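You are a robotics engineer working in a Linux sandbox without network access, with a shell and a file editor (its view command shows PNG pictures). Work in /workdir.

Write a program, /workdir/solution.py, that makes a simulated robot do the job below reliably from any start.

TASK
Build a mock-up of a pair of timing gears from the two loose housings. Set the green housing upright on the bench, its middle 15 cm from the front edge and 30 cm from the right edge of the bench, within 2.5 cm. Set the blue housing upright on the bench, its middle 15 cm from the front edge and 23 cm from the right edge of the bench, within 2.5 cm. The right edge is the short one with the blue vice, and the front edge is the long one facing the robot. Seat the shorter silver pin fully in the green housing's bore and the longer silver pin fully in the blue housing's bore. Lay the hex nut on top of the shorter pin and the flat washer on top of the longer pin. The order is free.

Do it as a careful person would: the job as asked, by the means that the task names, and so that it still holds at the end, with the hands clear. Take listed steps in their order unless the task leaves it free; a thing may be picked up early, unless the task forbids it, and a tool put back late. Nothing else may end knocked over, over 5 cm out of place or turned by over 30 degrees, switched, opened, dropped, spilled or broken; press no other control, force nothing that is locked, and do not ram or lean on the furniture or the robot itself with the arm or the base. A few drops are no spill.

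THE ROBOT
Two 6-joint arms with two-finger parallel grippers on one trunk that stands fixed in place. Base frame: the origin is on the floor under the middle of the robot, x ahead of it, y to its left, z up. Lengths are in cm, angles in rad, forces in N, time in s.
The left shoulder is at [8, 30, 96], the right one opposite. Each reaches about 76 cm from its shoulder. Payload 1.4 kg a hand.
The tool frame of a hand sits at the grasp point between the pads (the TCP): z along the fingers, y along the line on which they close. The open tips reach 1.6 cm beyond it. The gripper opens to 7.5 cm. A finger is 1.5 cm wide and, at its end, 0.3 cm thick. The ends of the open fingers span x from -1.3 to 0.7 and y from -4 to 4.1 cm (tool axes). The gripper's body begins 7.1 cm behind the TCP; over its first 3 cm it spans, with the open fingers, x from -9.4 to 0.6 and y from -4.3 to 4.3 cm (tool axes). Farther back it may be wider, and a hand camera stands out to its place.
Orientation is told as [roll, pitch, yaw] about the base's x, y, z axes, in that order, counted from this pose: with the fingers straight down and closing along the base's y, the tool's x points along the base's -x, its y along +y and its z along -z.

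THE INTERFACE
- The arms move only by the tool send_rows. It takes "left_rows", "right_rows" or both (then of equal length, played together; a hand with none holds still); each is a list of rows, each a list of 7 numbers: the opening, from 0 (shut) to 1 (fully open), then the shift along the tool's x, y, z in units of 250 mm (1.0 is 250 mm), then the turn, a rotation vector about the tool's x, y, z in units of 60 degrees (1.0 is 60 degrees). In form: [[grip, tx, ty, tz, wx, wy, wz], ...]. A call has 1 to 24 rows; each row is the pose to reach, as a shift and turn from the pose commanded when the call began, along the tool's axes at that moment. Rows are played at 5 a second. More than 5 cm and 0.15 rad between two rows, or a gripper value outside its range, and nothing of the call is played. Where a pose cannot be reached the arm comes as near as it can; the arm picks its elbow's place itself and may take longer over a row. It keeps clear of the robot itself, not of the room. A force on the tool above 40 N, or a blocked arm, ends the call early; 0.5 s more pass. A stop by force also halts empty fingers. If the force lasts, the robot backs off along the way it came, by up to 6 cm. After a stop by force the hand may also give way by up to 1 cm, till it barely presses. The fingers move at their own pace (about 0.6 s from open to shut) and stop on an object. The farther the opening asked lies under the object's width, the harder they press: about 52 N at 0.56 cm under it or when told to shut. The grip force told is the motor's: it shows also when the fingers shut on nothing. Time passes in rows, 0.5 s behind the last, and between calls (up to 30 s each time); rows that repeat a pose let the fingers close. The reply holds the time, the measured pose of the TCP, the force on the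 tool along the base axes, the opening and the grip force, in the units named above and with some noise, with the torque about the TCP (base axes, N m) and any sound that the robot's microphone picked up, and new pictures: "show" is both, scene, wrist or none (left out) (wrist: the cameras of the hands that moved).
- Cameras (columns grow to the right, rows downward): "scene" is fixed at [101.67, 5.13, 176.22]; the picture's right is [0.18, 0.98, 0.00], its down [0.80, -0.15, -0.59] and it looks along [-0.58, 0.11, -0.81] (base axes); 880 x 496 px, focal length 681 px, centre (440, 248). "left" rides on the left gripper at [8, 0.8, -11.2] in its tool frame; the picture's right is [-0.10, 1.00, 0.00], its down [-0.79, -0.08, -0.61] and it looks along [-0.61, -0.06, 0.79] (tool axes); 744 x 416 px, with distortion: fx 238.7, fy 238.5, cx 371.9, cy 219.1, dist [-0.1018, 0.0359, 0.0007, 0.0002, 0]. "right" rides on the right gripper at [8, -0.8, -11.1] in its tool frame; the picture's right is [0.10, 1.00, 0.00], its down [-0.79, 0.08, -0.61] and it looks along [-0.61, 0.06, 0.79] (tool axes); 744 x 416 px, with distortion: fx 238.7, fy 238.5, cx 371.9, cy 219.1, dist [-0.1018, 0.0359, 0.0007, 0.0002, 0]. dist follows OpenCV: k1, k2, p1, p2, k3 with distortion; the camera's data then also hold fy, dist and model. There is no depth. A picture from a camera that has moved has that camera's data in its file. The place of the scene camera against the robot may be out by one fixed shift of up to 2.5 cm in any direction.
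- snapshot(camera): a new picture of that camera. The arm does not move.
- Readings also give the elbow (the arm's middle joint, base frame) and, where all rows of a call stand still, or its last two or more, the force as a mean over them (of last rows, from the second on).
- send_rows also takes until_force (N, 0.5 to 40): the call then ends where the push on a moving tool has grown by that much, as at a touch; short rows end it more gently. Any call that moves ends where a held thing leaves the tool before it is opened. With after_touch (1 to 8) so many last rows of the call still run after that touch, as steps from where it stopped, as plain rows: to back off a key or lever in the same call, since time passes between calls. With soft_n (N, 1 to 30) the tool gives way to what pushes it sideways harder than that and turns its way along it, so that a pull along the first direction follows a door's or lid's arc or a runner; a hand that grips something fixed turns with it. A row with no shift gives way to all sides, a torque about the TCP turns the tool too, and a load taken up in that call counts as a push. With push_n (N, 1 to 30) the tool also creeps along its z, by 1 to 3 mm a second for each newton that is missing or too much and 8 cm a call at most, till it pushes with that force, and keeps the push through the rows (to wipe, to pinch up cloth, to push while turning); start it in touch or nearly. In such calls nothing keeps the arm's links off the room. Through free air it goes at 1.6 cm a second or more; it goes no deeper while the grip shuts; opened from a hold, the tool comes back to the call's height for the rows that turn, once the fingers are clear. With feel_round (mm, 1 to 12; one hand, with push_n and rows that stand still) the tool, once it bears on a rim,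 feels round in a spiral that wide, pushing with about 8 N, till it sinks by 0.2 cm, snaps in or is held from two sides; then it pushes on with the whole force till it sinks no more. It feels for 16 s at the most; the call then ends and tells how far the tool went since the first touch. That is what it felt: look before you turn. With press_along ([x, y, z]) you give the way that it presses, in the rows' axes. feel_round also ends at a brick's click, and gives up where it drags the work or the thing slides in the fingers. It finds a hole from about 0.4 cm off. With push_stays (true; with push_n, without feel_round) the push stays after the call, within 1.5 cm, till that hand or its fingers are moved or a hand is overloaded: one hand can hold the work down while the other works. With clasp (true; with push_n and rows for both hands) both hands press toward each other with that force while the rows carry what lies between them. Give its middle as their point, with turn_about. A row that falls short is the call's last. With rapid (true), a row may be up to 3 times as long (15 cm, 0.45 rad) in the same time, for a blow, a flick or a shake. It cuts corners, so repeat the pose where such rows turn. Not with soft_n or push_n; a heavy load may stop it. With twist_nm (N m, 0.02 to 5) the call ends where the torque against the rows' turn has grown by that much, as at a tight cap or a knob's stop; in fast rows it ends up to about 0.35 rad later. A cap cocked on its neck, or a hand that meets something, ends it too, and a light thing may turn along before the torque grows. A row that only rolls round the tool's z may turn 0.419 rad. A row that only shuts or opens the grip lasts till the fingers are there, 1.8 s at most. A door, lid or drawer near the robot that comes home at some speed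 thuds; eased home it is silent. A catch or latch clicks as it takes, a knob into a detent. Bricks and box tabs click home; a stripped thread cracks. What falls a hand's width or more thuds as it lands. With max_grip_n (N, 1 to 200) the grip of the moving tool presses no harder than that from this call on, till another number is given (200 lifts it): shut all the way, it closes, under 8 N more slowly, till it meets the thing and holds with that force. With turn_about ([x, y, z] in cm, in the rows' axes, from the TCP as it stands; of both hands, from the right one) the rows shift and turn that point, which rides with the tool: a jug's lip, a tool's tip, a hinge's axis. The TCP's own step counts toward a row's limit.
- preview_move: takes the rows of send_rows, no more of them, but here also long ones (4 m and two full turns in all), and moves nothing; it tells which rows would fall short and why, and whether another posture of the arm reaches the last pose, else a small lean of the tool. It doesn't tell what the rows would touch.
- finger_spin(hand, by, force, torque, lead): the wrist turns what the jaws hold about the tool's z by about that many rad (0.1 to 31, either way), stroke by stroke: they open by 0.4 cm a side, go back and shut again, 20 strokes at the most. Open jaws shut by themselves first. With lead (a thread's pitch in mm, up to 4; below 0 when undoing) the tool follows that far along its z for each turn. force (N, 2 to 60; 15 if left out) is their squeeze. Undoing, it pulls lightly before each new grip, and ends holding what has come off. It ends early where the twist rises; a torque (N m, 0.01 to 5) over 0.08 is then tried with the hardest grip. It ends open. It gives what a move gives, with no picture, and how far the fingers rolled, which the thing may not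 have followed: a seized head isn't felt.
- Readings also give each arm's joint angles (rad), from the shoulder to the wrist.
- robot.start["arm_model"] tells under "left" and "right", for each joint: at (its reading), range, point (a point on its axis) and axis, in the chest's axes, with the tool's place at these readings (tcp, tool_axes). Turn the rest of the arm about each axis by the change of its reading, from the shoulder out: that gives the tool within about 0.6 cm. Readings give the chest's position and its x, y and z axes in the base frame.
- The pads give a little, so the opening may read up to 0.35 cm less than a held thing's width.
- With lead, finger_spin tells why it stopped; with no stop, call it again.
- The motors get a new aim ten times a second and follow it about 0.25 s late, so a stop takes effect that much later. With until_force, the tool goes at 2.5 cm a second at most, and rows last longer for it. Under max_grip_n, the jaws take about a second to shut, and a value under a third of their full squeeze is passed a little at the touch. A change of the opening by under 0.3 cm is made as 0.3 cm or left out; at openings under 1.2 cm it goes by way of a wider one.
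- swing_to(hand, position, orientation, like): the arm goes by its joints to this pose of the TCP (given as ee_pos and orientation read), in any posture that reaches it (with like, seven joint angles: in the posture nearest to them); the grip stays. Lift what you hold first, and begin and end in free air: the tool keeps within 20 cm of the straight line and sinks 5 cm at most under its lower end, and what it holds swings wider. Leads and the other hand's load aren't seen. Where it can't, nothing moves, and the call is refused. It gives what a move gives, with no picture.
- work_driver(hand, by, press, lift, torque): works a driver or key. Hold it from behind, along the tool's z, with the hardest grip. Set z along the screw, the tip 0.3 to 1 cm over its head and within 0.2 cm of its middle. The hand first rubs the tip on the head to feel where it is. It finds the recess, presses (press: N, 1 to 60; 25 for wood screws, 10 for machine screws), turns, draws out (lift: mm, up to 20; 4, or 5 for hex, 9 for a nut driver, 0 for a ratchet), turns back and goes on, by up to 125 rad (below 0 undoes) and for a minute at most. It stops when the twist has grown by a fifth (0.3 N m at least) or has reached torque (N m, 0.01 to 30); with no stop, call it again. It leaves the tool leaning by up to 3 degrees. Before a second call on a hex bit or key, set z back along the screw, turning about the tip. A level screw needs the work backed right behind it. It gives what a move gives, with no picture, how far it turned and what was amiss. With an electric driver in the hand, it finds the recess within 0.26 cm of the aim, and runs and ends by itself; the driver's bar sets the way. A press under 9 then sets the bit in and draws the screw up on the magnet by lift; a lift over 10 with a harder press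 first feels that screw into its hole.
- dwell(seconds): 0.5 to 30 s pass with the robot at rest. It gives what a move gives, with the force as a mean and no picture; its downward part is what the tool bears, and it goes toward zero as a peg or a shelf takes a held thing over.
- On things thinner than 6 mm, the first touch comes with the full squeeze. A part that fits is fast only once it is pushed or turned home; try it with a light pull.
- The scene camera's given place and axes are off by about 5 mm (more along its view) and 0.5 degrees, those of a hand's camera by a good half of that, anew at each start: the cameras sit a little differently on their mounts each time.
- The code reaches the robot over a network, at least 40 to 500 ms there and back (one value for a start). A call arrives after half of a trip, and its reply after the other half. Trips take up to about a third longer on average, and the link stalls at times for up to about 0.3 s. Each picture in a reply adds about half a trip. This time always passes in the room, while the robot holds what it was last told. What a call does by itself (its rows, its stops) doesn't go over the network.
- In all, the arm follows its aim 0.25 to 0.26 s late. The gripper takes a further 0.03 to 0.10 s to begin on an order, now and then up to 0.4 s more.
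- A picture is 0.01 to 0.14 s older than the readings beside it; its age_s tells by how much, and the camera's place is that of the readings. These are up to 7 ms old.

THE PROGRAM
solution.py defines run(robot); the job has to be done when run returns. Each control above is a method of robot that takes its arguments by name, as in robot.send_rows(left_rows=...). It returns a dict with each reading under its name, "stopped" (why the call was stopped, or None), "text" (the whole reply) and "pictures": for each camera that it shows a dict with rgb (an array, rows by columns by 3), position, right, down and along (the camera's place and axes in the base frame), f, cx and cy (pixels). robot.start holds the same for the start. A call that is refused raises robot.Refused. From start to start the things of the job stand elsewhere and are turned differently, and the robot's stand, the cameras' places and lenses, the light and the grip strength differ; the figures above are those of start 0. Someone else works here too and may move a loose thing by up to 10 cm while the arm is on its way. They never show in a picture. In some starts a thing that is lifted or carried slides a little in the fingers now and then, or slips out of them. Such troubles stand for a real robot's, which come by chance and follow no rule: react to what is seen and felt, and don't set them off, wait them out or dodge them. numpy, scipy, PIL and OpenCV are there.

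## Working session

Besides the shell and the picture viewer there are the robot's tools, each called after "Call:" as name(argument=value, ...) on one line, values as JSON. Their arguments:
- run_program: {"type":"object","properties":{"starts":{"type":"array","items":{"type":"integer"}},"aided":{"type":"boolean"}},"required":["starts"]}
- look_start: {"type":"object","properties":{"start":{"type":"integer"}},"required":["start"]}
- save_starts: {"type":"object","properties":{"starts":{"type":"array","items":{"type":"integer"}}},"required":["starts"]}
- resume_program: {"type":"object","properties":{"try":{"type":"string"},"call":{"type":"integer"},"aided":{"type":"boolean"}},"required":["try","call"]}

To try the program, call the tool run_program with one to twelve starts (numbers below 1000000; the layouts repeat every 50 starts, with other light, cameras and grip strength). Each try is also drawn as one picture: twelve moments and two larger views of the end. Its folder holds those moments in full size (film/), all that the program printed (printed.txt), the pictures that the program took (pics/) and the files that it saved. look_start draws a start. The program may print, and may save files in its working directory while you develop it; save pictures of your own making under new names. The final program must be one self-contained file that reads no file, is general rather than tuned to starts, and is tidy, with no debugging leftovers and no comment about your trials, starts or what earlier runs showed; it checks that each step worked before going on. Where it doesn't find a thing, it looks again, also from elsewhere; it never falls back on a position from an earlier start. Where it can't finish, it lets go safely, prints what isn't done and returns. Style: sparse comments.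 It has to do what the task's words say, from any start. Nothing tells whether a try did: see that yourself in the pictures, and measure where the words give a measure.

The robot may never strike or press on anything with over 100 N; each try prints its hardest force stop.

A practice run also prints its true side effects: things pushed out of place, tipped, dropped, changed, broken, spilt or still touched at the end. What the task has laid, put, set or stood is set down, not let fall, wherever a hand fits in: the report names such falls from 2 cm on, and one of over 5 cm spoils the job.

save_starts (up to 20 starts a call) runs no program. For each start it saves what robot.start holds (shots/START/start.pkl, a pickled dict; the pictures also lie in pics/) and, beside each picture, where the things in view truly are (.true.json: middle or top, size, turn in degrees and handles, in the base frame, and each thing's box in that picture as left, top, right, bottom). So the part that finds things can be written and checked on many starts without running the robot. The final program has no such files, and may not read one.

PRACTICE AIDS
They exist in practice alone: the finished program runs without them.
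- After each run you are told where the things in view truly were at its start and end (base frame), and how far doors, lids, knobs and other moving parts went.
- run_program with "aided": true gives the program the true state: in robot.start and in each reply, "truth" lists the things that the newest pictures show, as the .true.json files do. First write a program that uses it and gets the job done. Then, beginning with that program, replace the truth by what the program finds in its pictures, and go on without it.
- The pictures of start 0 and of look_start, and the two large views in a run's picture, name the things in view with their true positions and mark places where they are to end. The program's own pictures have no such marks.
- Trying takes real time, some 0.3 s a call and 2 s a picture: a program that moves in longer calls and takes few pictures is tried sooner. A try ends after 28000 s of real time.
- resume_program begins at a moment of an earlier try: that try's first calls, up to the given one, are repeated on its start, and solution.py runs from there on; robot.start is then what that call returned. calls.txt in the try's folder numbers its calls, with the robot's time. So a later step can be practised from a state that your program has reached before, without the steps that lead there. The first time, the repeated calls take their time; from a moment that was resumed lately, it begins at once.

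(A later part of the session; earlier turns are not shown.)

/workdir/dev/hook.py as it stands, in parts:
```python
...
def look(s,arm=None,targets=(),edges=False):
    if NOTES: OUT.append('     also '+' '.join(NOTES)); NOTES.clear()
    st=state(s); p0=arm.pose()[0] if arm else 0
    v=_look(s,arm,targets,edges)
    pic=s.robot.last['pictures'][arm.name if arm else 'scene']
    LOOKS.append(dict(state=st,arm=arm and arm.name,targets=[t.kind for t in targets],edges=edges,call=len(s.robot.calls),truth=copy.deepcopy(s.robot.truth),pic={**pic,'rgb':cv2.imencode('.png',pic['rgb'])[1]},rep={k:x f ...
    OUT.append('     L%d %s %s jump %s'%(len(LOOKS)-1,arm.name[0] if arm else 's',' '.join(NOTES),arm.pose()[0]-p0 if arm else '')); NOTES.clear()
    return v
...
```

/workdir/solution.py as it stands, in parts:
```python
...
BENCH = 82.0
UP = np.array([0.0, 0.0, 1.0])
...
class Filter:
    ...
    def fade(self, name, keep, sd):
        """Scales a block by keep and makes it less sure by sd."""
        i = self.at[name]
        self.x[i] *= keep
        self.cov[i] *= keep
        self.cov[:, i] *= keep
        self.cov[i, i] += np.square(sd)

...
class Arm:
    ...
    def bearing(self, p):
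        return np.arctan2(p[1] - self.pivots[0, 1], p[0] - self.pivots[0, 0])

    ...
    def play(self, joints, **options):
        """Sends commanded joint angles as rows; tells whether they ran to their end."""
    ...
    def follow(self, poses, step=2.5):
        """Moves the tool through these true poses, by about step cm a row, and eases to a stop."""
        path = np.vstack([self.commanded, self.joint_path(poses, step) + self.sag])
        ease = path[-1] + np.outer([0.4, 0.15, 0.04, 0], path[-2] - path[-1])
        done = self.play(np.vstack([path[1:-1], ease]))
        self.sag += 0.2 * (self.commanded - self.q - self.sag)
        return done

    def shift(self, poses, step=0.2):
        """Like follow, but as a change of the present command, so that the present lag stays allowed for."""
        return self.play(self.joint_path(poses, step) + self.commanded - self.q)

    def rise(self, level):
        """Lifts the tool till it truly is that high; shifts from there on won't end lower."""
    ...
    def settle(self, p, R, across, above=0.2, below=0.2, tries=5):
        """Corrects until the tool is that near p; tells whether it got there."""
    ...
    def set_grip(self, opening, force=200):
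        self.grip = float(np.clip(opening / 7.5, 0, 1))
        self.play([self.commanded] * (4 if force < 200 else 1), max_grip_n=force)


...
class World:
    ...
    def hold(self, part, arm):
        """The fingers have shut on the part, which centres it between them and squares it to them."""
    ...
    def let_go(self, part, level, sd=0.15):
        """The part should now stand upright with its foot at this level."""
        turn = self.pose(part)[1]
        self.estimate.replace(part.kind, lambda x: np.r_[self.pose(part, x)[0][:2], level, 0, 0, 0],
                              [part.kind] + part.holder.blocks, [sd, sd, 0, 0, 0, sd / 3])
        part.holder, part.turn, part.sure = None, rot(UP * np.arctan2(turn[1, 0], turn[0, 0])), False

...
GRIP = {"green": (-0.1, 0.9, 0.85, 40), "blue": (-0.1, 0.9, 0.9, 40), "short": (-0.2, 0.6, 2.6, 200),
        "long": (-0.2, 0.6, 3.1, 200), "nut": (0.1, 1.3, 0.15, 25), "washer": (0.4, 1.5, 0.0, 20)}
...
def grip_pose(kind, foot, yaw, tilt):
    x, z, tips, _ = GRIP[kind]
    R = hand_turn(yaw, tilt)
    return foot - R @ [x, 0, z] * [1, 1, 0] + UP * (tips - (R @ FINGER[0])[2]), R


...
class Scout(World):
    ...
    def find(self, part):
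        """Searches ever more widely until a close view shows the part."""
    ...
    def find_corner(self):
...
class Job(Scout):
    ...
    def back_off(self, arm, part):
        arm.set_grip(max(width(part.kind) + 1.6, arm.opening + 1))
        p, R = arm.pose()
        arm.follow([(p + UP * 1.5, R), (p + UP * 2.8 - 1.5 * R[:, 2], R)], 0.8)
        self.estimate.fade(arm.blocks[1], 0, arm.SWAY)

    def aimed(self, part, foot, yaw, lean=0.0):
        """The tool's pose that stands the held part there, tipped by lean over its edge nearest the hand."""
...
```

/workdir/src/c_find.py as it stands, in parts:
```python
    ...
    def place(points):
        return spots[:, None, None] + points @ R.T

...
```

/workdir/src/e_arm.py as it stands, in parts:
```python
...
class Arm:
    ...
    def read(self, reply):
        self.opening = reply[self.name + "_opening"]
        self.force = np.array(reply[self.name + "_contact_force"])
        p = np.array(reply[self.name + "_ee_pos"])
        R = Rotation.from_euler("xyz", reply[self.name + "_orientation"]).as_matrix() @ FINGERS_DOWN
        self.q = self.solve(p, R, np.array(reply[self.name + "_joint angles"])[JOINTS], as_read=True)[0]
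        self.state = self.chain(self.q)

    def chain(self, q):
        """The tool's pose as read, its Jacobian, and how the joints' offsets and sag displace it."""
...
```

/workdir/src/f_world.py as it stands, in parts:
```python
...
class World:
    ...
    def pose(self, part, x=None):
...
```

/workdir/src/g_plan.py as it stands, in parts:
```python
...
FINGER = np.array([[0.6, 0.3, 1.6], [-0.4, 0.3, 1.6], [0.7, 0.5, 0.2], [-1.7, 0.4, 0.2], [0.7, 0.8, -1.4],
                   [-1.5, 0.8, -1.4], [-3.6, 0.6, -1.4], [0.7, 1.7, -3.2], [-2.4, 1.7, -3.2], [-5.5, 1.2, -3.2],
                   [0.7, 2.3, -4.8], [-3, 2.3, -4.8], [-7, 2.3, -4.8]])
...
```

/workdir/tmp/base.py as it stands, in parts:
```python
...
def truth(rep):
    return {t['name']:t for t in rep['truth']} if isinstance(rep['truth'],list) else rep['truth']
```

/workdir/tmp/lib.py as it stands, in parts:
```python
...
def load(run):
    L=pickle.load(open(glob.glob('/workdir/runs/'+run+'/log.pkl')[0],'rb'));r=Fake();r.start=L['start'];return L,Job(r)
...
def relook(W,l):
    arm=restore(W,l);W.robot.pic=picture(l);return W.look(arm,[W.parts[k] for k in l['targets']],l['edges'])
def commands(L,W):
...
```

```bash
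cd /workdir && grep -n -i -E "washer|green|TROUBLE|slipped" runs/013_start6/out.txt | grep -v "^.*     L" | head -40; echo; awk '/plan washer/{f=1} f' runs/013_start6/out.txt | head -70; cat tmp/lib.py tmp/show.py
```

```text
5:5 find green
27:29 find washer
46:56 plan green None left [ 25.   -10.81 -54.2 ] cost 0.35
47:56 plan green None left [ 25.   -10.81 -54.2 ] cost 0.35
52:69 TROUBLE green the grip missed it | T [47.6 21.9] z0.00 tilt 0
54:72 find green
75:104 plan green None left [ 25.   -10.88 -54.25] cost 0.39
76:104 plan green None left [ 25.   -10.88 -54.25] cost 0.39
123:189 plan washer None right [20.   34.82 25.65] cost 0.18
128:201 TROUBLE washer the grip missed it | T [-13.1   1.1] z-0.03 tilt 0
130:204 find washer
132:206 plan washer None right [20.   35.33 25.65] cost 0.18
140:222 slipped 0.00 [44.26 -7.47 89.23] | T [39.6 -8. ] z-82.03 tilt 180
141:222 TROUBLE washer it slipped out | T [39.6 -8. ] z-82.03 tilt 180
143:224 find washer
157:251 TROUBLE washer it was not found | T [39.6 -8. ] z-82.03 tilt 180
159:253 find washer
169:271 TROUBLE washer it was not found | T [39.6 -8. ] z-82.03 tilt 180
171:273 find washer
181:291 TROUBLE washer it was not found | T [39.6 -8. ] z-82.03 tilt 180

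189 plan washer None right [20.   34.82 25.65] cost 0.18
     L55 r gr 0.79/0.5 sh 0.51/1.1 wa 0.45/2.2 jump [0.14 0.09 0.08]
     L56 r wa 0.89/1.4 jump [-0.05 -0.07 -0.16]
198 at [-0.14 -0.14  0.1 ] | T [-12.    1.3] z-0.03 tilt 0
199 grip 0.00 | T [-12.8   1.3] z-0.03 tilt 0
201 TROUBLE washer the grip missed it | T [-13.1   1.1] z-0.03 tilt 0
     L57 s bl 0.83/0.7 gr 0.82/0.7 lo 0.65/0.8 sh 0.54/0.9 nu 0.60/0.8 wa 0.68/2.2 edges [ 0.05 -0.  ] [11  2] jump 
204 find washer
     L58 r wa 0.45/0.6 edges [0.07 0.13] [7 3] jump [0.05 0.02 0.03]
206 plan washer None right [20.   35.33 25.65] cost 0.18
     L59 r gr 0.84/0.6 sh 0.46/2.4 wa 0.41/0.2 jump [-0.01 -0.03  0.02]
     L60 r wa 0.84/0.4 jump [ 0.02  0.03 -0.03]
215 at [-0.   -0.04  0.13] | T [-13.1   1.1] z-0.03 tilt 0
216 grip 2.28 | T [-13.    1.2] z-0.03 tilt 0
216 leg 7 1.40 | T [-13.    1.2] z-0.03 tilt 0
220 leg 7 4.54 | T [-6.9  1.2] z2.38 tilt 2
   !! stopped call 222: stopped in row 2 (right hand): the held thing left the tool; the commanded pose is now the measured one
222 slipped 0.00 [44.26 -7.47 89.23] | T [39.6 -8. ] z-82.03 tilt 180
222 TROUBLE washer it slipped out | T [39.6 -8. ] z-82.03 tilt 180
     L61 s bl 0.82/0.7 gr 0.82/0.7 lo 0.67/0.8 sh 0.55/0.9 nu 0.60/0.8 edges [0.04 0.03] [11  3] jump 
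224 find washer
     L62 r bl 0.83/0.4 gr 0.77/0.6 lo 0.72/0.4 sh 0.44/0.9 wa 0.04/1.6 edges [-0.12  0.07] [6 3] jump [-0.01 -0.09  0.13]
     L63 r bl 0.71/0.5 gr 0.74/0.5 sh 0.59/1.6 wa 0.03/0.2 edges [-0.2  nan] [4] jump [-0.13 -0.03  0.07]
     L64 r bl 0.57/2.3 lo 0.82/2.8 nu 0.44/1.0 wa 0.06/2.4 edges [-0.06  0.05] [8 2] jump [-0.09  0.08  0.02]
     L65 r bl 0.76/1.7 gr 0.82/0.7 lo 0.54/0.1 sh 0.48/2.2 wa 0.12/2.4 edges [-0.08  0.  ] [5 1] jump [-0.22  0.01  0.07]
     L66 s bl 0.81/0.5 gr 0.82/0.7 lo 0.65/0.8 sh 0.54/0.9 nu 0.57/0.1 edges [0.05 0.03] [11  3] jump 
     L67 s bl 0.82/0.7 gr 0.83/0.7 lo 0.66/0.8 sh 0.55/0.9 nu 0.60/0.8 edges [ 0.05 -0.  ] [11  2] jump 
     L68 r gr 0.79/1.9 sh 0.48/0.2 edges [-0.11 -0.35] [8 4] jump [ 0.11 -0.    0.14]
     L69 r bl 0.76/0.5 gr 0.77/0.5 sh 0.35/3.4 nu 0.65/0.5 edges [-0.11  0.1 ] [7 2] jump [-0.05 -0.02  0.07]
     L70 l edges [-0.04   nan] [7] jump [ 0.  0. -0.]
     L71 l bl 0.77/1.5 gr 0.80/0.1 lo 0.56/0.8 sh 0.49/1.4 edges [0.09  nan] [8] jump [ 0.01 -0.05  0.17]
     L72 l bl 0.67/0.8 gr 0.81/0.8 lo 0.62/0.9 sh 0.49/0.8 nu 0.64/1.6 jump [0.15 0.09 0.13]
     L73 r bl 0.81/0.7 gr 0.80/0.9 lo 0.62/0.1 sh 0.39/2.4 nu 0.78/0.1 jump [0.08 0.01 0.11]
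     L74 r bl 0.70/1.6 gr 0.84/0.6 lo 0.48/0.7 sh 0.50/0.7 nu 0.69/0.7 jump [0.   0.09 0.09]
251 TROUBLE washer it was not found | T [39.6 -8. ] z-82.03 tilt 180
     L75 s bl 0.81/0.5 gr 0.82/0.7 lo 0.67/0.8 sh 0.55/1.2 nu 0.58/0.8 edges [0.06 0.03] [11  3] jump 
253 find washer
     L76 s bl 0.81/0.5 gr 0.84/0.7 lo 0.67/0.8 sh 0.56/1.2 nu 0.59/0.8 edges [ 0.06 -0.  ] [11  2] jump 
     L77 s bl 0.81/0.5 gr 0.82/0.7 lo 0.67/0.8 sh 0.55/1.2 nu 0.59/0.8 edges [0.06 0.03] [11  3] jump 
     L78 r gr 0.76/0.9 sh 0.42/0.9 edges [-0.05 -0.7 ] [8 2] jump [ 0.12 -0.    0.02]
     L79 r bl 0.81/0.2 gr 0.75/0.5 sh 0.39/4.9 nu 0.63/0.5 edges [-0.04  0.05] [7 2] jump [-0.03  0.   -0.01]
     L80 l edges [-0.01   nan] [7] jump [0. 0. 0.]
     L81 l bl 0.75/1.0 gr 0.82/0.1 lo 0.55/0.6 sh 0.51/1.0 edges [0.05  nan] [8] jump [-0.02 -0.01  0.1 ]
     L82 l bl 0.66/0.7 gr 0.82/1.0 lo 0.62/0.9 sh 0.51/2.1 nu 0.61/0.5 jump [0.11 0.06 0.09]
     L83 r bl 0.80/1.1 gr 0.84/0.3 lo 0.64/0.1 sh 0.55/2.4 nu 0.73/0.1 jump [0.06 0.05 0.12]
     L84 r bl 0.68/0.6 gr 0.81/0.6 lo 0.54/0.9 sh 0.50/0.7 nu 0.70/0.7 edges [ nan -0.1] [0 3] jump [-0.04  0.09  0.05]
271 TROUBLE washer it was not found | T [39.6 -8. ] z-82.03 tilt 180
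     L85 s bl 0.80/0.7 gr 0.83/0.7 lo 0.66/0.8 sh 0.55/0.9 nu 0.60/0.8 edges [0.09 0.1 ] [11  2] jump 
273 find washer
     L86 s bl 0.81/0.7 gr 0.83/0.7 lo 0.66/0.8 sh 0.55/0.9 nu 0.60/0.8 edges [0.09 0.05] [11  2] jump 
     L87 s bl 0.81/0.7 gr 0.82/0.7 lo 0.65/0.8 sh 0.54/0.9 nu 0.60/0.8 edges [0.08 0.1 ] [11  2] jump 
     L88 r gr 0.80/0.7 edges [-0.05 -0.65] [8 2] jump [ 0.09 -0.01  0.04]
     L89 r bl 0.80/0.7 gr 0.76/0.5 sh 0.24/0.5 nu 0.57/1.1 edges [-0.14  0.1 ] [7 2] jump [-0.03 -0.03  0.03]
     L90 l edges [-0. nan] [7] jump [-0.  0. -0.]
     L91 l bl 0.73/0.5 gr 0.80/0.1 lo 0.60/1.7 sh 0.34/0.8 edges [0.04  nan] [8] jump [-0.05 -0.02  0.09]
     L92 l bl 0.67/0.1 gr 0.80/0.8 lo 0.61/0.9 sh 0.61/1.7 nu 0.63/1.7 jump [0.11 0.08 0.03]
     L93 r bl 0.79/0.6 gr 0.83/0.6 lo 0.60/0.1 sh 0.39/2.4 nu 0.71/0.1 jump [ 0.09 -0.02  0.09]
     L94 r bl 0.67/0.6 gr 0.82/0.6 lo 0.48/0.8 sh 0.47/1.5 nu 0.72/0.3 jump [-0.    0.12  0.07]
291 TROUBLE washer it was not found | T [39.6 -8. ] z-82.03 tilt 180
     L95 s bl 0.83/0.5 gr 0.84/0.7 lo 0.66/0.8 sh 0.56/1.2 nu 0.58/0.8 edges [0.1  0.07] [11  3] jump 
293 find blue
     L96 r bl 0.80/0.5 gr 0.78/1.0 lo 0.60/0.1 edges [-0.1  -0.05] [4 2] jump [ 0.06 -0.05  0.11]
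295 find short
     L97 r bl 0.79/0.4 gr 0.81/0.5 lo 0.78/1.3 sh 0.46/5.2 nu 0.79/1.2 edges [ 0. nan] [3] jump [ 0.03  0.   -0.14]
     L98 r bl 0.74/1.7 gr 0.81/0.3 lo 0.67/1.1 sh 0.47/0.3 nu 0.78/1.4 edges [-0.03   nan] [3] jump [-0.03  0.17  0.04]
import pickle,json,sys,time,glob,copy
exec(''.join(open(f).read() for f in sorted(glob.glob('/workdir/src/[a-z]_*.py'))))
np.set_printoptions(precision=2,suppress=True,linewidth=220)
TN={'spare bearing housing':'green','chipped bearing housing':'blue','short aluminium pin':'short','aluminium pin':'long','nut':'nut','washer':'washer'}
NOTES=[]
World.say=lambda s,*a:NOTES.append(' '.join(map(str,a)))
World.note=lambda s,p,tag,sc,su:NOTES.append('%s%s %.2f/%.1f'%(p.kind[:2],tag,sc,su))
class Fake:
    def snapshot(s,camera): return dict(pictures={camera:s.pic})
def load(run):
    L=pickle.load(open(glob.glob('/workdir/runs/'+run+'/log.pkl')[0],'rb'));r=Fake();r.start=L['start'];return L,Job(r)
def picture(l): return {**l['pic'],'rgb':cv2.imdecode(l['pic']['rgb'],1)}
def restore(W,l):
    d=copy.deepcopy(l['state']);W.estimate.__dict__.update(d['est'])
    arms={a.name:a for a in W.arms}
    for a,s in zip(W.arms,d['arms']): a.__dict__.update(s)
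    for p,s in zip(W.parts.values(),d['parts']):
        p.__dict__.update(s);p.holder=arms.get(p.holder)
    return arms.get(l['arm'])
def relook(W,l):
    arm=restore(W,l);W.robot.pic=picture(l);return W.look(arm,[W.parts[k] for k in l['targets']],l['edges'])
def commands(L,W):
    out=[];cur={a.name:a.chain(a.q)[:2] for a in W.arms};qc={a.name:a.q.copy() for a in W.arms}
    for i,(name,kw,rep,T) in enumerate(L['calls']):
        for a in W.arms:
            rows=kw.get(a.name+'_rows')
            if not rows: continue
            p0,R0=cur[a.name];Q=[]
            for r in rows:
                p,R=p0+R0@np.array(r[1:4])*25,R0@rot(np.array(r[4:])*np.pi/3)
                qc[a.name]=a.solve(p,R,qc[a.name],as_read=True)[0];Q.append(qc[a.name])
            cur[a.name]=p,R;q0=a.q.copy();a.read(rep)
            if rep['stopped']: cur[a.name]=a.chain(a.q)[:2];qc[a.name]=a.q.copy()
            out.append(dict(i=i+1,arm=a.name,Q=np.array(Q),q0=q0,q=a.q.copy(),rep=rep,kw=kw,T=T))
    return out
# show.py run idx... [crop] : logged looks with the fitted outlines
exec(open('/workdir/tmp/lib.py').read());sys.path.insert(0,'/workdir/tmp');from mont import mont
def draw(W,v,pic,z=1,box=None,dots=True):
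    im=np.ascontiguousarray(pic['rgb'][...,::-1]);x0,y0,x1,y1=box or (0,0,im.shape[1],im.shape[0])
    im=cv2.resize(im[y0:y1,x0:x1],None,fx=z,fy=z,interpolation=cv2.INTER_CUBIC)
    for part,(p,R) in v.solids.items() if dots else []:
        P=(p+outline(part.kind,(v.eye-p)@R,part.turn_known)@R.T)[:,1::2].reshape(-1,3);P=P[v.shows(P,part)]
        for u in (v.project(P)-[x0,y0]+.5)*z-.5: cv2.circle(im,tuple(int(round(k)) for k in u),0 if z<2 else 1,(0,255,255) if part in v.seen else (0,0,255),-1)
    return im
if __name__=='__main__':
    L,W=load(sys.argv[1]);ims=[];opts=[a for a in sys.argv[2:] if not a.isdigit()]
    for i in [int(a) for a in sys.argv[2:] if a.isdigit()]:
        l=L['looks'][i];v=relook(W,l);arm=v.arm;pic=picture(l)
        im=draw(W,v,pic,3,(272,90,472,270),'raw' not in opts) if 'crop' in opts else cv2.resize(draw(W,v,pic,dots='raw' not in opts),(744,416))
        if arm: im=np.ascontiguousarray(im[::-1,::-1])
        cv2.putText(im,str(i),(4,16),0,.6,(0,0,255),2);ims.append(im)
    cv2.imwrite('/workdir/tmp/a.png',mont(ims,min(len(ims),3 if 'crop' in opts else 2)))
```

```bash
cd /workdir && python3 tmp/show.py 013_start6 55 56 59 60 && ls runs/013_start6 runs/013_start6/film && sed -n 40,60p runs/013_start6/out.txt; sed -n 195,226p runs/013_start6/calls.txt | cut -c1-200
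```

```text
runs/013_start6:
calls.txt
film
film.png
log.pkl
out.txt
pics
printed.txt
solution.py

runs/013_start6/film:
00_0s.png
01_24s.png
02_49s.png
03_87s.png
04_126s.png
05_191s.png
06_250s.png
07_337s.png
08_369s.png
09_408s.png
10_445s.png
11_495s.png
     L20 r bl 0.82/0.7 gr 0.74/0.9 lo 0.87/0.6 sh 0.81/0.5 jump [ 0.07  0.03 -0.13]
     L21 r bl 0.80/1.6 gr 0.73/0.0 lo 0.89/0.1 sh 0.84/0.7 jump [ 0.01  0.06 -0.07]
50 down [-0.1   0.1   0.13] | T [51.8 -8.3] z0.15 tilt 2
     L22 r bl 0.85/0.3 gr 0.76/0.8 lo 0.88/1.3 sh 0.86/1.0 nu 0.72/1.4 wa 0.91/0.9 jump [ 0.    0.19 -0.18]
53 left [-0.08  0.23  0.  ] True | T [51.8 -8.2] z-0.05 tilt 0
     L23 s bl 0.92/0.3 gr 0.91/0.2 lo 0.74/0.2 sh 0.82/0.0 nu 0.50/0.4 wa 0.74/0.6 edges [0.02 0.03] [11  3] jump 
56 plan green None left [ 25.   -10.81 -54.2 ] cost 0.35
56 plan green None left [ 25.   -10.81 -54.2 ] cost 0.35
     L24 l bl 0.80/1.6 gr 0.93/0.9 sh 0.66/0.6 nu 0.67/1.1 jump [0.05 0.12 0.13]
     L25 l bl 0.71/0.8 gr 0.82/0.7 sh 0.73/0.7 nu 0.70/1.3 jump [ 0.    0.05 -0.08]
66 at [-0.09 -0.02 -0.28] | T [46.8 22. ] z0.00 tilt 0
67 grip 4.67 | T [47.6 21.9] z0.00 tilt 0
69 TROUBLE green the grip missed it | T [47.6 21.9] z0.00 tilt 0
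     L26 s bl 0.92/0.6 gr 0.91/1.4 lo 0.75/0.6 sh 0.81/0.0 nu 0.52/0.7 wa 0.75/0.4 edges [0.03 0.03] [11  3] jump 
72 find green
     L27 l bl 0.75/1.3 gr 0.92/0.0 sh 0.71/0.7 nu 0.72/1.2 edges [-0.06   nan] [7] jump [0.01 0.05 0.09]
74 plan long None right [30.    6.42 25.45] cost 0.43
74 plan long None right [30.    6.42 25.45] cost 0.43
     L28 r bl 0.85/0.3 lo 0.75/0.7 jump [0.06 0.05 0.04]
     L29 r bl 0.83/0.5 lo 0.64/0.5 jump [ 0.   -0.   -0.08]
81 at [-0.07 -0.1   0.13] | T [ 7.8 -5.8] z-0.05 tilt 0
195 302.5 s send_rows
196 303.7 s send_rows
197 304.9 s send_rows
198 306.1 s send_rows
199 309.7 s send_rows
200 310.9 s send_rows
201 313.3 s send_rows
202 315.4 s send_rows
203 318.4 s send_rows
204 318.5 s snapshot
205 321.5 s send_rows
206 321.6 s snapshot
207 323.8 s send_rows
208 323.8 s snapshot
209 326.4 s send_rows
210 326.5 s snapshot
211 328.9 s send_rows
212 330.1 s send_rows
213 331.3 s send_rows
214 332.5 s send_rows
215 333.7 s send_rows
216 336.5 s send_rows
217 337.7 s send_rows
218 338.8 s send_rows
219 339.8 s send_rows
220 341.8 s send_rows
221 344.3 s send_rows
222 346.3 s send_rows
223 349.5 s send_rows
224 349.6 s snapshot
225 352.8 s send_rows
226 352.9 s snapshot
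```

View /workdir/tmp/a.png

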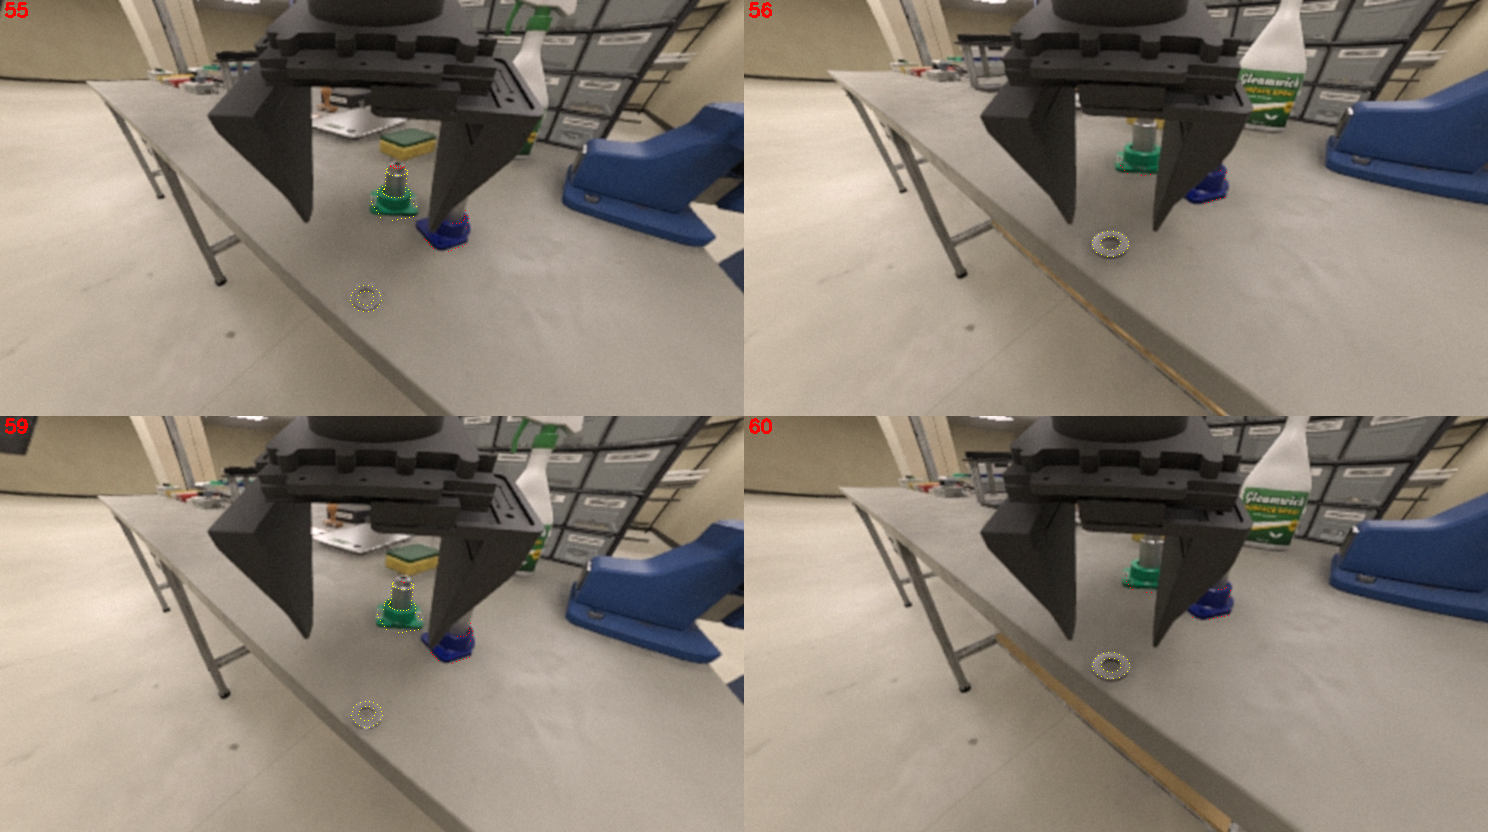

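```bash
cd /workdir && cat > tmp/t1.py <<'EOF'
exec(open('/workdir/tmp/lib.py').read())
run=sys.argv[1];a,b=int(sys.argv[2]),int(sys.argv[3]);kind=sys.argv[4]
L,W=load(run)
C=commands(L,W)
for c in C:
    if a<=c['i']<=b:
        l=[l for l in L['looks'] if l['call']<c['i']][-1]
        relook(W,l);arm=[x for x in W.arms if x.name==c['arm']][0]
        p,R=arm.pose(state=arm.chain(c['q']));pc=arm.pose(state=arm.chain(c['Q'][-1]))[0]
        T=np.array(c['T'][kind][0]);E=W.place(W.parts[kind])
        print(c['i'],'tip z %.2f'%((p+R@FINGER[0])[2]-82),'cmd-act',pc-p,'F',np.array(c['rep'][arm.name+'_contact_force']),'open',c['rep'][arm.name+'_opening'],c['rep'][arm.name+'_grasp_force'],'est in tool',(E-p)@R,'T',T,'E',E,c['T'][kind][1:])
EOF
python3 tmp/t1.py 013_start6 192 222 washer
```

```text
192 tip z 1.81 cmd-act [-0.11 -0.05 -0.52] F [ 1.9 -0.2  1.4] open 5.02 0.1 est in tool [1.19 0.05 3.31] T [39.7 -6.9 82.1] E [39.1 -7.  82. ] (0, 52.0)
194 tip z 0.12 cmd-act [ 0.01  0.13 -0.34] F [-0.9 -1.3  1.4] open 3.99 0.0 est in tool [0.27 0.08 1.84] T [39.7 -6.9 82.1] E [39.11 -6.99 82.  ] (0, 52.0)
195 tip z 0.10 cmd-act [ 0.14  0.28 -0.54] F [-2.2 -2.6  2.3] open 3.99 0.0 est in tool [0.27 0.06 1.82] T [39.7 -6.9 82.1] E [39.11 -6.99 82.  ] (0, 52.0)
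196 tip z 0.10 cmd-act [ 0.27  0.41 -0.75] F [-0.6 -3.1  4. ] open 3.99 0.0 est in tool [0.29 0.05 1.82] T [39.7 -6.9 82.1] E [39.11 -6.99 82.  ] (0, 52.0)
197 tip z 0.07 cmd-act [ 0.4   0.54 -0.93] F [-4.4 -6.   4.7] open 3.99 0.1 est in tool [0.28 0.05 1.79] T [39.7 -6.9 82.1] E [39.11 -6.99 82.  ] (0, 52.0)
198 tip z 0.06 cmd-act [ 0.51  0.66 -1.11] F [-3.8 -4.5  6.2] open 3.99 0.1 est in tool [0.28 0.05 1.78] T [39.7 -6.9 82.1] E [39.11 -6.99 82.  ] (0, 52.0)
199 tip z 0.06 cmd-act [-0.25 -0.2  -1.1 ] F [-0.8 -1.2  5.4] open 0.0 28.5 est in tool [ 1.39 -0.22  1.35] T [38.9 -6.9 82.1] E [39.11 -6.99 82.  ] (0, 35.0)
200 tip z 0.17 cmd-act [-1.02  0.9  -1.23] F [ 0.6 -2.6  4.2] open 3.99 0.0 est in tool [1.43 1.2  1.4 ] T [38.9 -6.9 82.1] E [39.11 -6.99 82.  ] (0, 35.0)
201 tip z 3.52 cmd-act [0.1  0.33 0.72] F [ 1.8 -0.1 -2. ] open 3.99 0.2 est in tool [1.78 1.58 4.84] T [38.6 -7.1 82.1] E [39.11 -6.99 82.  ] (0, 35.0)
202 tip z 7.47 cmd-act [0.1  0.19 0.76] F [ 0.2 -0.2 -1.9] open 3.99 0.0 est in tool [2.88 1.87 8.64] T [38.6 -7.1 82.1] E [39.11 -6.99 82.  ] (0, 35.0)
203 tip z 16.01 cmd-act [0.05 0.02 0.36] F [-0.1  2.1 -2. ] open 7.49 0.1 est in tool [-10.5   26.13  18.57] T [38.6 -7.1 82.1] E [39.11 -6.99 82.  ] (0, 35.0)
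205 tip z 8.69 cmd-act [ 0.27  0.36 -0.15] F [-3.9 -2.8 -0.9] open 7.49 0.0 est in tool [-1.51  0.1  10.9 ] T [38.6 -7.1 82.1] E [38.31 -7.12 82.  ] (0, 35.0)
207 tip z 7.34 cmd-act [ 0.02  0.01 -0.38] F [-0.1 -1.   1.4] open 7.49 0.0 est in tool [ 3.16 -0.06  8.48] T [38.6 -7.1 82.1] E [38.26 -7.15 82.  ] (0, 35.0)
209 tip z 1.87 cmd-act [-0.13 -0.   -0.52] F [0.5 1.2 1.2] open 5.02 0.0 est in tool [1.38 0.04 3.31] T [38.6 -7.1 82.1] E [38.24 -7.15 82.  ] (0, 35.0)
211 tip z 0.33 cmd-act [-0.12 -0.08 -0.54] F [1.2 0.7 1.8] open 3.99 0.0 est in tool [ 0.57 -0.07  1.96] T [38.6 -7.1 82.1] E [38.25 -7.15 82.  ] (0, 35.0)
212 tip z 0.17 cmd-act [-0.1  -0.08 -0.77] F [-4.  -2.4  3.2] open 3.99 0.1 est in tool [ 0.49 -0.01  1.83] T [38.6 -7.1 82.1] E [38.25 -7.15 82.  ] (0, 35.0)
213 tip z 0.16 cmd-act [-0.06 -0.1  -1.01] F [-3.4 -1.9  3.1] open 3.99 0.0 est in tool [ 0.49 -0.04  1.82] T [38.6 -7.1 82.1] E [38.25 -7.15 82.  ] (0, 35.0)
214 tip z 0.13 cmd-act [-0.02 -0.14 -1.22] F [-5.4 -3.6  5.7] open 3.99 0.1 est in tool [ 0.48 -0.06  1.79] T [38.6 -7.1 82.1] E [38.25 -7.15 82.  ] (0, 35.0)
215 tip z 0.13 cmd-act [-0.03 -0.1  -1.42] F [-4.2 -3.4  7.2] open 3.99 0.0 est in tool [0.48 0.04 1.78] T [38.6 -7.1 82.1] E [38.25 -7.15 82.  ] (0, 35.0)
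216 tip z 0.12 cmd-act [-0.17 -0.28 -1.42] F [-4.7 -3.2  6.4] open 2.28 17.1 est in tool [ 0.69 -0.03  1.7 ] T [38.7 -7.  82.1] E [38.25 -7.15 82.  ] (0, 35.0)
217 tip z 0.41 cmd-act [ 0.16  0.   -0.16] F [-4.9 -3.1  0. ] open 2.28 17.4 est in tool [0.4 0.  2.1] T [38.4 -7.3 82.3] E [38.25 -7.15 82.  ] (1, 35.0)
218 tip z 0.92 cmd-act [0.34 0.16 0.6 ] F [ 0.4 -0.5 -1.9] open 2.28 16.8 est in tool [0.28 0.03 2.66] T [38.1 -7.4 82.8] E [38.25 -7.15 82.  ] (2, 35.0)
219 tip z 1.52 cmd-act [0.32 0.21 0.76] F [-2.2  0.3 -2.6] open 2.28 17.5 est in tool [0.43 0.08 3.25] T [38.1 -7.4 83.4] E [38.25 -7.15 82.  ] (3, 35.0)
220 tip z 2.59 cmd-act [ 0.14 -0.18 -0.21] F [-3.5 -0.1 -0.1] open 2.28 16.5 est in tool [6.47 3.31 2.06] T [44.8 -7.  84.5] E [38.25 -7.15 82.  ] (2, 31.0)
221 tip z 6.08 cmd-act [0.3  0.01 0.98] F [-0.3  0.7 -2.4] open 2.24 15.8 est in tool [7.41 3.39 5.59] T [44.5 -7.2 87.9] E [38.25 -7.15 82.  ] (1, 27.0)
222 tip z 7.35 cmd-act [ 0.26 -0.03  0.91] F [ 0.2  0.2 -0.2] open 0.0 17.9 est in tool [7.87 3.4  6.76] T [ 91.3 -16.2   0.1] E [38.25 -7.15 82.  ] (180, 140.0)
```

```bash
cd /workdir && python3 - <<'EOF'
import json,glob
for s in range(20):
    f=glob.glob(f'/workdir/shots/{s}/pics/*scene*.true.json') or glob.glob(f'/workdir/shots/{s}/*scene*.true.json')
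    T=json.load(open(f[0]))
    T=T if isinstance(T,list) else T.get('things',T)
    d={t['name']:t for t in T}
    b=[t for t in T if 'bench' in t['name']][0]['top']
    fx,ry=b[0]-14,b[1]-60
    print(s,fx,ry,*['%s(%.0f,%.0f)'%(k,d[n]['centre'][0],d[n]['centre'][1]) if n in d else k+'?' for n,k in {'spare bearing housing':'g','chipped bearing housing':'b','short aluminium pin':'s','aluminium pin':'l','nut':'n','washer':'w'}.items()])
EOF
```

```text
0 32.0 -31.0 g(44,17) b(42,-21) s(55,11) l(44,-27) n(38,-6) w(40,-2)
1 42.0 -26.0 g(51,23) b(50,-8) s(54,11) l(62,-19) n(50,-2) w(44,2)
2 42.0 -31.0 g(56,15) b(54,-16) s(63,23) l(64,-6) n(48,7) w(44,-8)
3 32.0 -31.0 g(42,10) b(40,-17) s(45,24) l(53,-23) n(41,-5) w(33,-13)
4 37.0 -31.0 g(47,13) b(48,-19) s(60,2) l(60,-8) n(50,6) w(41,-15)
5 37.0 -36.0 g(49,8) b(51,-27) s(60,-6) l(64,-30) n(49,1) w(44,-13)
6 37.0 -31.0 g(47,22) b(44,-19) s(51,5) l(60,-14) n(38,10) w(40,-7)
7 37.0 -26.0 g(48,29) b(45,-7) s(58,31) l(59,-3) n(49,15) w(52,-12)
8 42.0 -31.0 g(50,20) b(48,-11) s(61,13) l(61,-14) n(52,8) w(48,-6)
9 37.0 -26.0 g(47,27) b(46,-12) s(58,22) l(64,-18) n(42,20) w(38,-8)
10 37.0 -26.0 g(47,18) b(48,-19) s(51,29) l(65,-0) n(55,11) w(46,-5)
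11 32.0 -31.0 g(42,19) b(41,-22) s(52,15) l(58,-12) n(41,-7) w(39,-14)
12 32.0 -31.0 g(42,11) b(40,-14) s(43,21) l(60,-25) n(34,1) w(37,-20)
13 37.0 -31.0 g(48,10) b(48,-15) s(54,13) l(58,-6) n(42,-6) w(46,-1)
14 37.0 -31.0 g(48,24) b(46,-20) s(57,22) l(56,-22) n(42,-1) w(41,-22)
15 37.0 -36.0 g(46,4) b(47,-20) s(60,-0) l(60,-14) n(40,12) w(40,-21)
16 37.0 -31.0 g(47,19) b(45,-18) s(45,10) l(58,-12) n(49,6) w(39,-11)
17 42.0 -31.0 g(51,23) b(50,-25) s(54,12) l(58,-17) n(46,5) w(48,-3)
18 42.0 -36.0 g(48,17) b(51,-22) s(63,16) l(70,-30) n(56,6) w(48,-9)
19 32.0 -31.0 g(40,22) b(40,-26) s(48,8) l(50,-24) n(41,11) w(41,-15)
```

```bash
cd /workdir && cat > dev/exp_washer.py <<'EOF'

def exp_work(s):
    parts=s.parts
    for k in('blue','green'): s.find(parts[k])
    s.find_corner()
    for k in('long','short','nut','washer'): s.find(parts[k])
    w=parts['washer'];arm=s.arms[0];home=s.place(w).copy()
    def T(): t=s.robot.truth['washer'];return np.array(t['centre'],float),t.get('tilt')
    res=[]
    for tilt,xs in EXP:
      for x in xs:
        for mode in MODES:
            GRIP['washer']=(x,1.5,0.0,20);tl=np.radians(tilt);yaw=arm.bearing(s.place(w))
            def pose(lift=0.0):
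                p,R=grip_pose('washer',s.place(w),yaw,tl);return p+UP*lift,R
            arm.grip=5/7.5
            arm.follow([pose(3.0)],1.5)
            if w not in s.look(arm,[w]).seen:
                s.find(w);arm.grip=5/7.5;arm.follow([pose(3.0)],1.5)
            arm.follow([pose(1.3)],1.2);s.look(arm,[w]);arm.grip=4/7.5
            arm.shift([pose(0.45)]);arm.settle(*pose(0.35),0.1,0.15,0.12)
            s.look(arm,[w])
            arm.settle(*pose(-0.05),0.5,0.08,0.5,2)
            p,R=arm.pose();e0=(s.place(w)+UP*.12-p)@R;z0=(p+R@FINGER[0])[2]-82;t0=T()[0];lag=arm.pose(state=arm.chain(arm.commanded))[0]-p
            if mode[0]=='f': arm.set_grip(0,mode[1])
            else: arm.set_grip(mode[1]); arm.play([arm.commanded]*2)
            p1=arm.pose()[0];o0=arm.opening;f0=s.robot.last['right_grasp_force']
            line='tilt %d x %.2f %s: est x%.2f y%.2f tipz %.2f lagz %.2f slide %s open %.2f F%.0f'%(tilt,x,mode,e0[0],e0[1],z0,lag[2],((p1-p)@R)[:2],o0,f0)
            if o0>2.1 and f0>2:
                s.hold(w,arm);arm.rise(p1[2]+1.0);s.look(arm,[w]);a=T();os=[arm.opening]
                p,R=arm.pose()
                for k in range(2):
                    arm.shift([(p+[0,2,0],R),(p+[0,-2,0],R),(p,R)],1.0);arm.read(s.robot.dwell(seconds=12));os.append(arm.opening)
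                s.look(arm,[w]);b=T()
                line+=' lifted z%.2f t%s -> z%.2f t%s open %s'%(a[0][2]-82,a[1],b[0][2]-82,b[1],np.array(os))
                if arm.opening>2.1 and b[0][2]>82.4:
                    arm.follow([s.aimed(w,home+UP*.8,yaw)],0.6);arm.settle(*s.aimed(w,home+UP*.03,yaw),0.5,0.12,1,3);s.let_go(w,BENCH,0.3)
                else: s.let_go(w,BENCH,1.0);line+=' LOST'
            else:
                s.estimate.fade('washer',1,[.6,.6,0,0,0,0]);line+=' MISS moved %s'%((T()[0]-t0)[:2])
            s.back_off(arm,w);print(line)
Job.work=exp_work
EXP=[(0,(-.4,-.1,.2,.5,.7)),(10,(-.2,.1,.4,.65)),(20,(-.1,.15,.4,.65)),(30,(.1,.35,.6))]
MODES=[('f',20),('f',7)]
EOF
cat src/[a-z]_*.py dev/hook.py dev/exp_washer.py > solution.py; python3 -m py_compile solution.py
```

```text
(no output)
```

Call:
run_program(starts=[0], aided=true)

```text
start 0: the program ran to its end; ended at 1037 s after 549 calls; force stops 0; side effects: none; picture: runs/014_start0/film.png
truly, at the start (base frame, cm): spare bearing housing middle [44.5, 16.9, 83.0], turned -152.0 degrees; right bench top top [46.0, 29.0, 82.0], turned -90.0 degrees; chipped bearing housing middle [42.0, -21.0, 83.1], turned -90.0 degrees; short aluminium pin middle [55.3, 11.0, 84.4], turned -156.0 degrees; bore top [44.5, 16.9, 82.0], turned -132.0 degrees; aluminium pin middle [44.2, -27.0, 84.8], turned 174.0 degrees; bore top [42.0, -21.0, 82.0], turned -102.0 degrees; nut middle [37.9, -6.0, 82.4], turned -122.0 degrees; washer middle [40.3, -2.4, 82.1], turned 95.0 degrees; parts scale tare button middle [61.4, 20.5, 83.9], slid to -0.0 (shut 0.0, open 0.2); pad of batch cards middle [65.0, 45.0, 82.4], turned -93.0 degrees; parts scale middle [70.0, 26.0, 82.9], turned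 -90.0 degrees; sponge middle [64.0, 8.0, 83.6]
truly, at the end (base frame, cm): spare bearing housing middle [44.5, 16.9, 83.0], turned -152.0 degrees; right bench top top [46.0, 29.0, 82.0], turned -90.0 degrees; chipped bearing housing middle [42.0, -21.0, 83.1], turned -90.0 degrees; short aluminium pin middle [52.6, 15.5, 84.4], turned -157.0 degrees; bore top [44.5, 16.9, 82.0], turned -132.0 degrees; aluminium pin middle [44.2, -27.0, 84.8], turned 174.0 degrees; bore top [42.0, -21.0, 82.0], turned -102.0 degrees; nut middle [37.4, -6.0, 82.4], turned -146.0 degrees; washer middle [40.2, -2.5, 82.1], turned 84.0 degrees; parts scale tare button middle [61.4, 20.5, 83.9], slid to -0.0 (shut 0.0, open 0.2); pad of batch cards middle [65.0, 45.0, 82.4], turned -93.0 degrees; vice jaw middle [70.0, -28.7, 88.4], slid to 0.0 (shut 0.0, open 8.0)
truly, parts that move: parts scale tare button slides from 0 (shut) to 2 (open) mm: -0 at the start, -0 to -0 on the way, -0 at the end; vice jaw slides from 0 (shut) to 80 (open) mm: 0 at the start, 0 to 0 on the way, 0 at the end; vice screw bar turns from 0 (shut) to 200 (open) degrees: 0 at the start, 0 to 0 on the way, 0 at the end; spray bottle trigger turns from 0 (shut) to 20 (open) degrees: -0 at the start, -0 to -0 on the way, -0 at the end
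.]
tilt 10 x 0.40 ('f', 7): est x0.56 y0.03 tipz 0.14 lagz -0.31 slide [0.01 0.05] open 1.78 F7 MISS moved [0. 0.]
tilt 10 x 0.65 ('f', 20): est x0.52 y-0.13 tipz -0.18 lagz -0.41 slide [0.01 0.06] open 1.55 F17 MISS moved [0. 0.]
tilt 10 x 0.65 ('f', 7): est x0.71 y-0.06 tipz 0.00 lagz -0.26 slide [-0.07  0.07] open 1.58 F8 MISS moved [0. 0.]
tilt 20 x -0.10 ('f', 20): est x0.11 y-0.01 tipz 0.16 lagz -0.34 slide [-0.06  0.01] open 1.55 F20 MISS moved [0. 0.]
tilt 20 x -0.10 ('f', 7): est x-0.16 y0.07 tipz -0.05 lagz -0.47 slide [0.09 0.03] open 1.58 F6 MISS moved [0. 0.]
tilt 20 x 0.15 ('f', 20): est x0.22 y0.04 tipz -0.10 lagz -0.20 slide [-0.2  -0.01] open 0.00 F25 MISS moved [0.1 0. ]
tilt 20 x 0.15 ('f', 7): est x0.10 y0.01 tipz -0.14 lagz -0.28 slide [-0.23  0.08] open 0.82 F0 MISS moved [0.2 0. ]
tilt 20 x 0.40 ('f', 20): est x0.34 y0.00 tipz -0.09 lagz -0.47 slide [-0.2   0.07] open 0.00 F21 MISS moved [0.3 0.2]
tilt 20 x 0.40 ('f', 7): est x0.42 y-0.03 tipz -0.09 lagz -0.48 slide [ 0.03 -0.  ] open 2.29 F5 lifted z0.80 t2 -> z0.90 t1 open [2.29 2.29 2.29]
tilt 20 x 0.65 ('f', 20): est x0.69 y0.03 tipz 0.13 lagz -0.65 slide [0.07 0.07] open 2.22 F19 lifted z0.90 t1 -> z0.80 t1 open [2.22 2.22 2.22]
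tilt 20 x 0.65 ('f', 7): est x0.60 y-0.10 tipz -0.01 lagz -0.51 slide [-0.05 -0.08] open 2.26 F7 lifted z0.10 t0 -> z0.10 t0 open [0. 0. 0.] LOST
tilt 30 x 0.10 ('f', 20): est x0.08 y-0.01 tipz -0.06 lagz -0.27 slide [-0.21 -0.  ] open 0.00 F40 MISS moved [0.9 0.3]
tilt 30 x 0.10 ('f', 7): est x0.05 y0.04 tipz -0.11 lagz -0.53 slide [-0.31 -0.01] open 0.00 F17 MISS moved [0.8 0.6]
tilt 30 x 0.35 ('f', 20): est x0.27 y-0.01 tipz -0.06 lagz -0.47 slide [-0.07 -0.05] open 0.03 F0 MISS moved [0.9 0.5]
tilt 30 x 0.35 ('f', 7): est x0.45 y0.01 tipz 0.03 lagz -0.40 slide [ 0.11 -0.03] open 0.00 F25 MISS moved [0.9 0.6]
tilt 30 x 0.60 ('f', 20): est x0.49 y0.02 tipz -0.10 lagz -0.40 slide [-0.1  0. ] open 2.24 F20 lifted z1.00 t1 -> z1.10 t2 open [2.24 2.24 2.24]
tilt 30 x 0.60 ('f', 7): est x0.57 y-0.04 tipz 0.01 lagz -0.28 slide [-0.  0.] open 2.27 F7 lifted z1.10 t1 -> z1.10 t1 open [2.27 2.27 2.27]
Not done: the blue housing is not in its place
Not done: the green housing is not in its place
Not done: the longer pin is not in its place
Not done: the shorter pin is not in its place
Not done: the nut is not in its place
Not done: the washer is not in its place
blue 13.9 green 18.1 short 8.2 z2.4 long 6.4 z2.8 nut 26.3 z0.4 washer 24.8 z0.1
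looks 134 cpu 28 []
```

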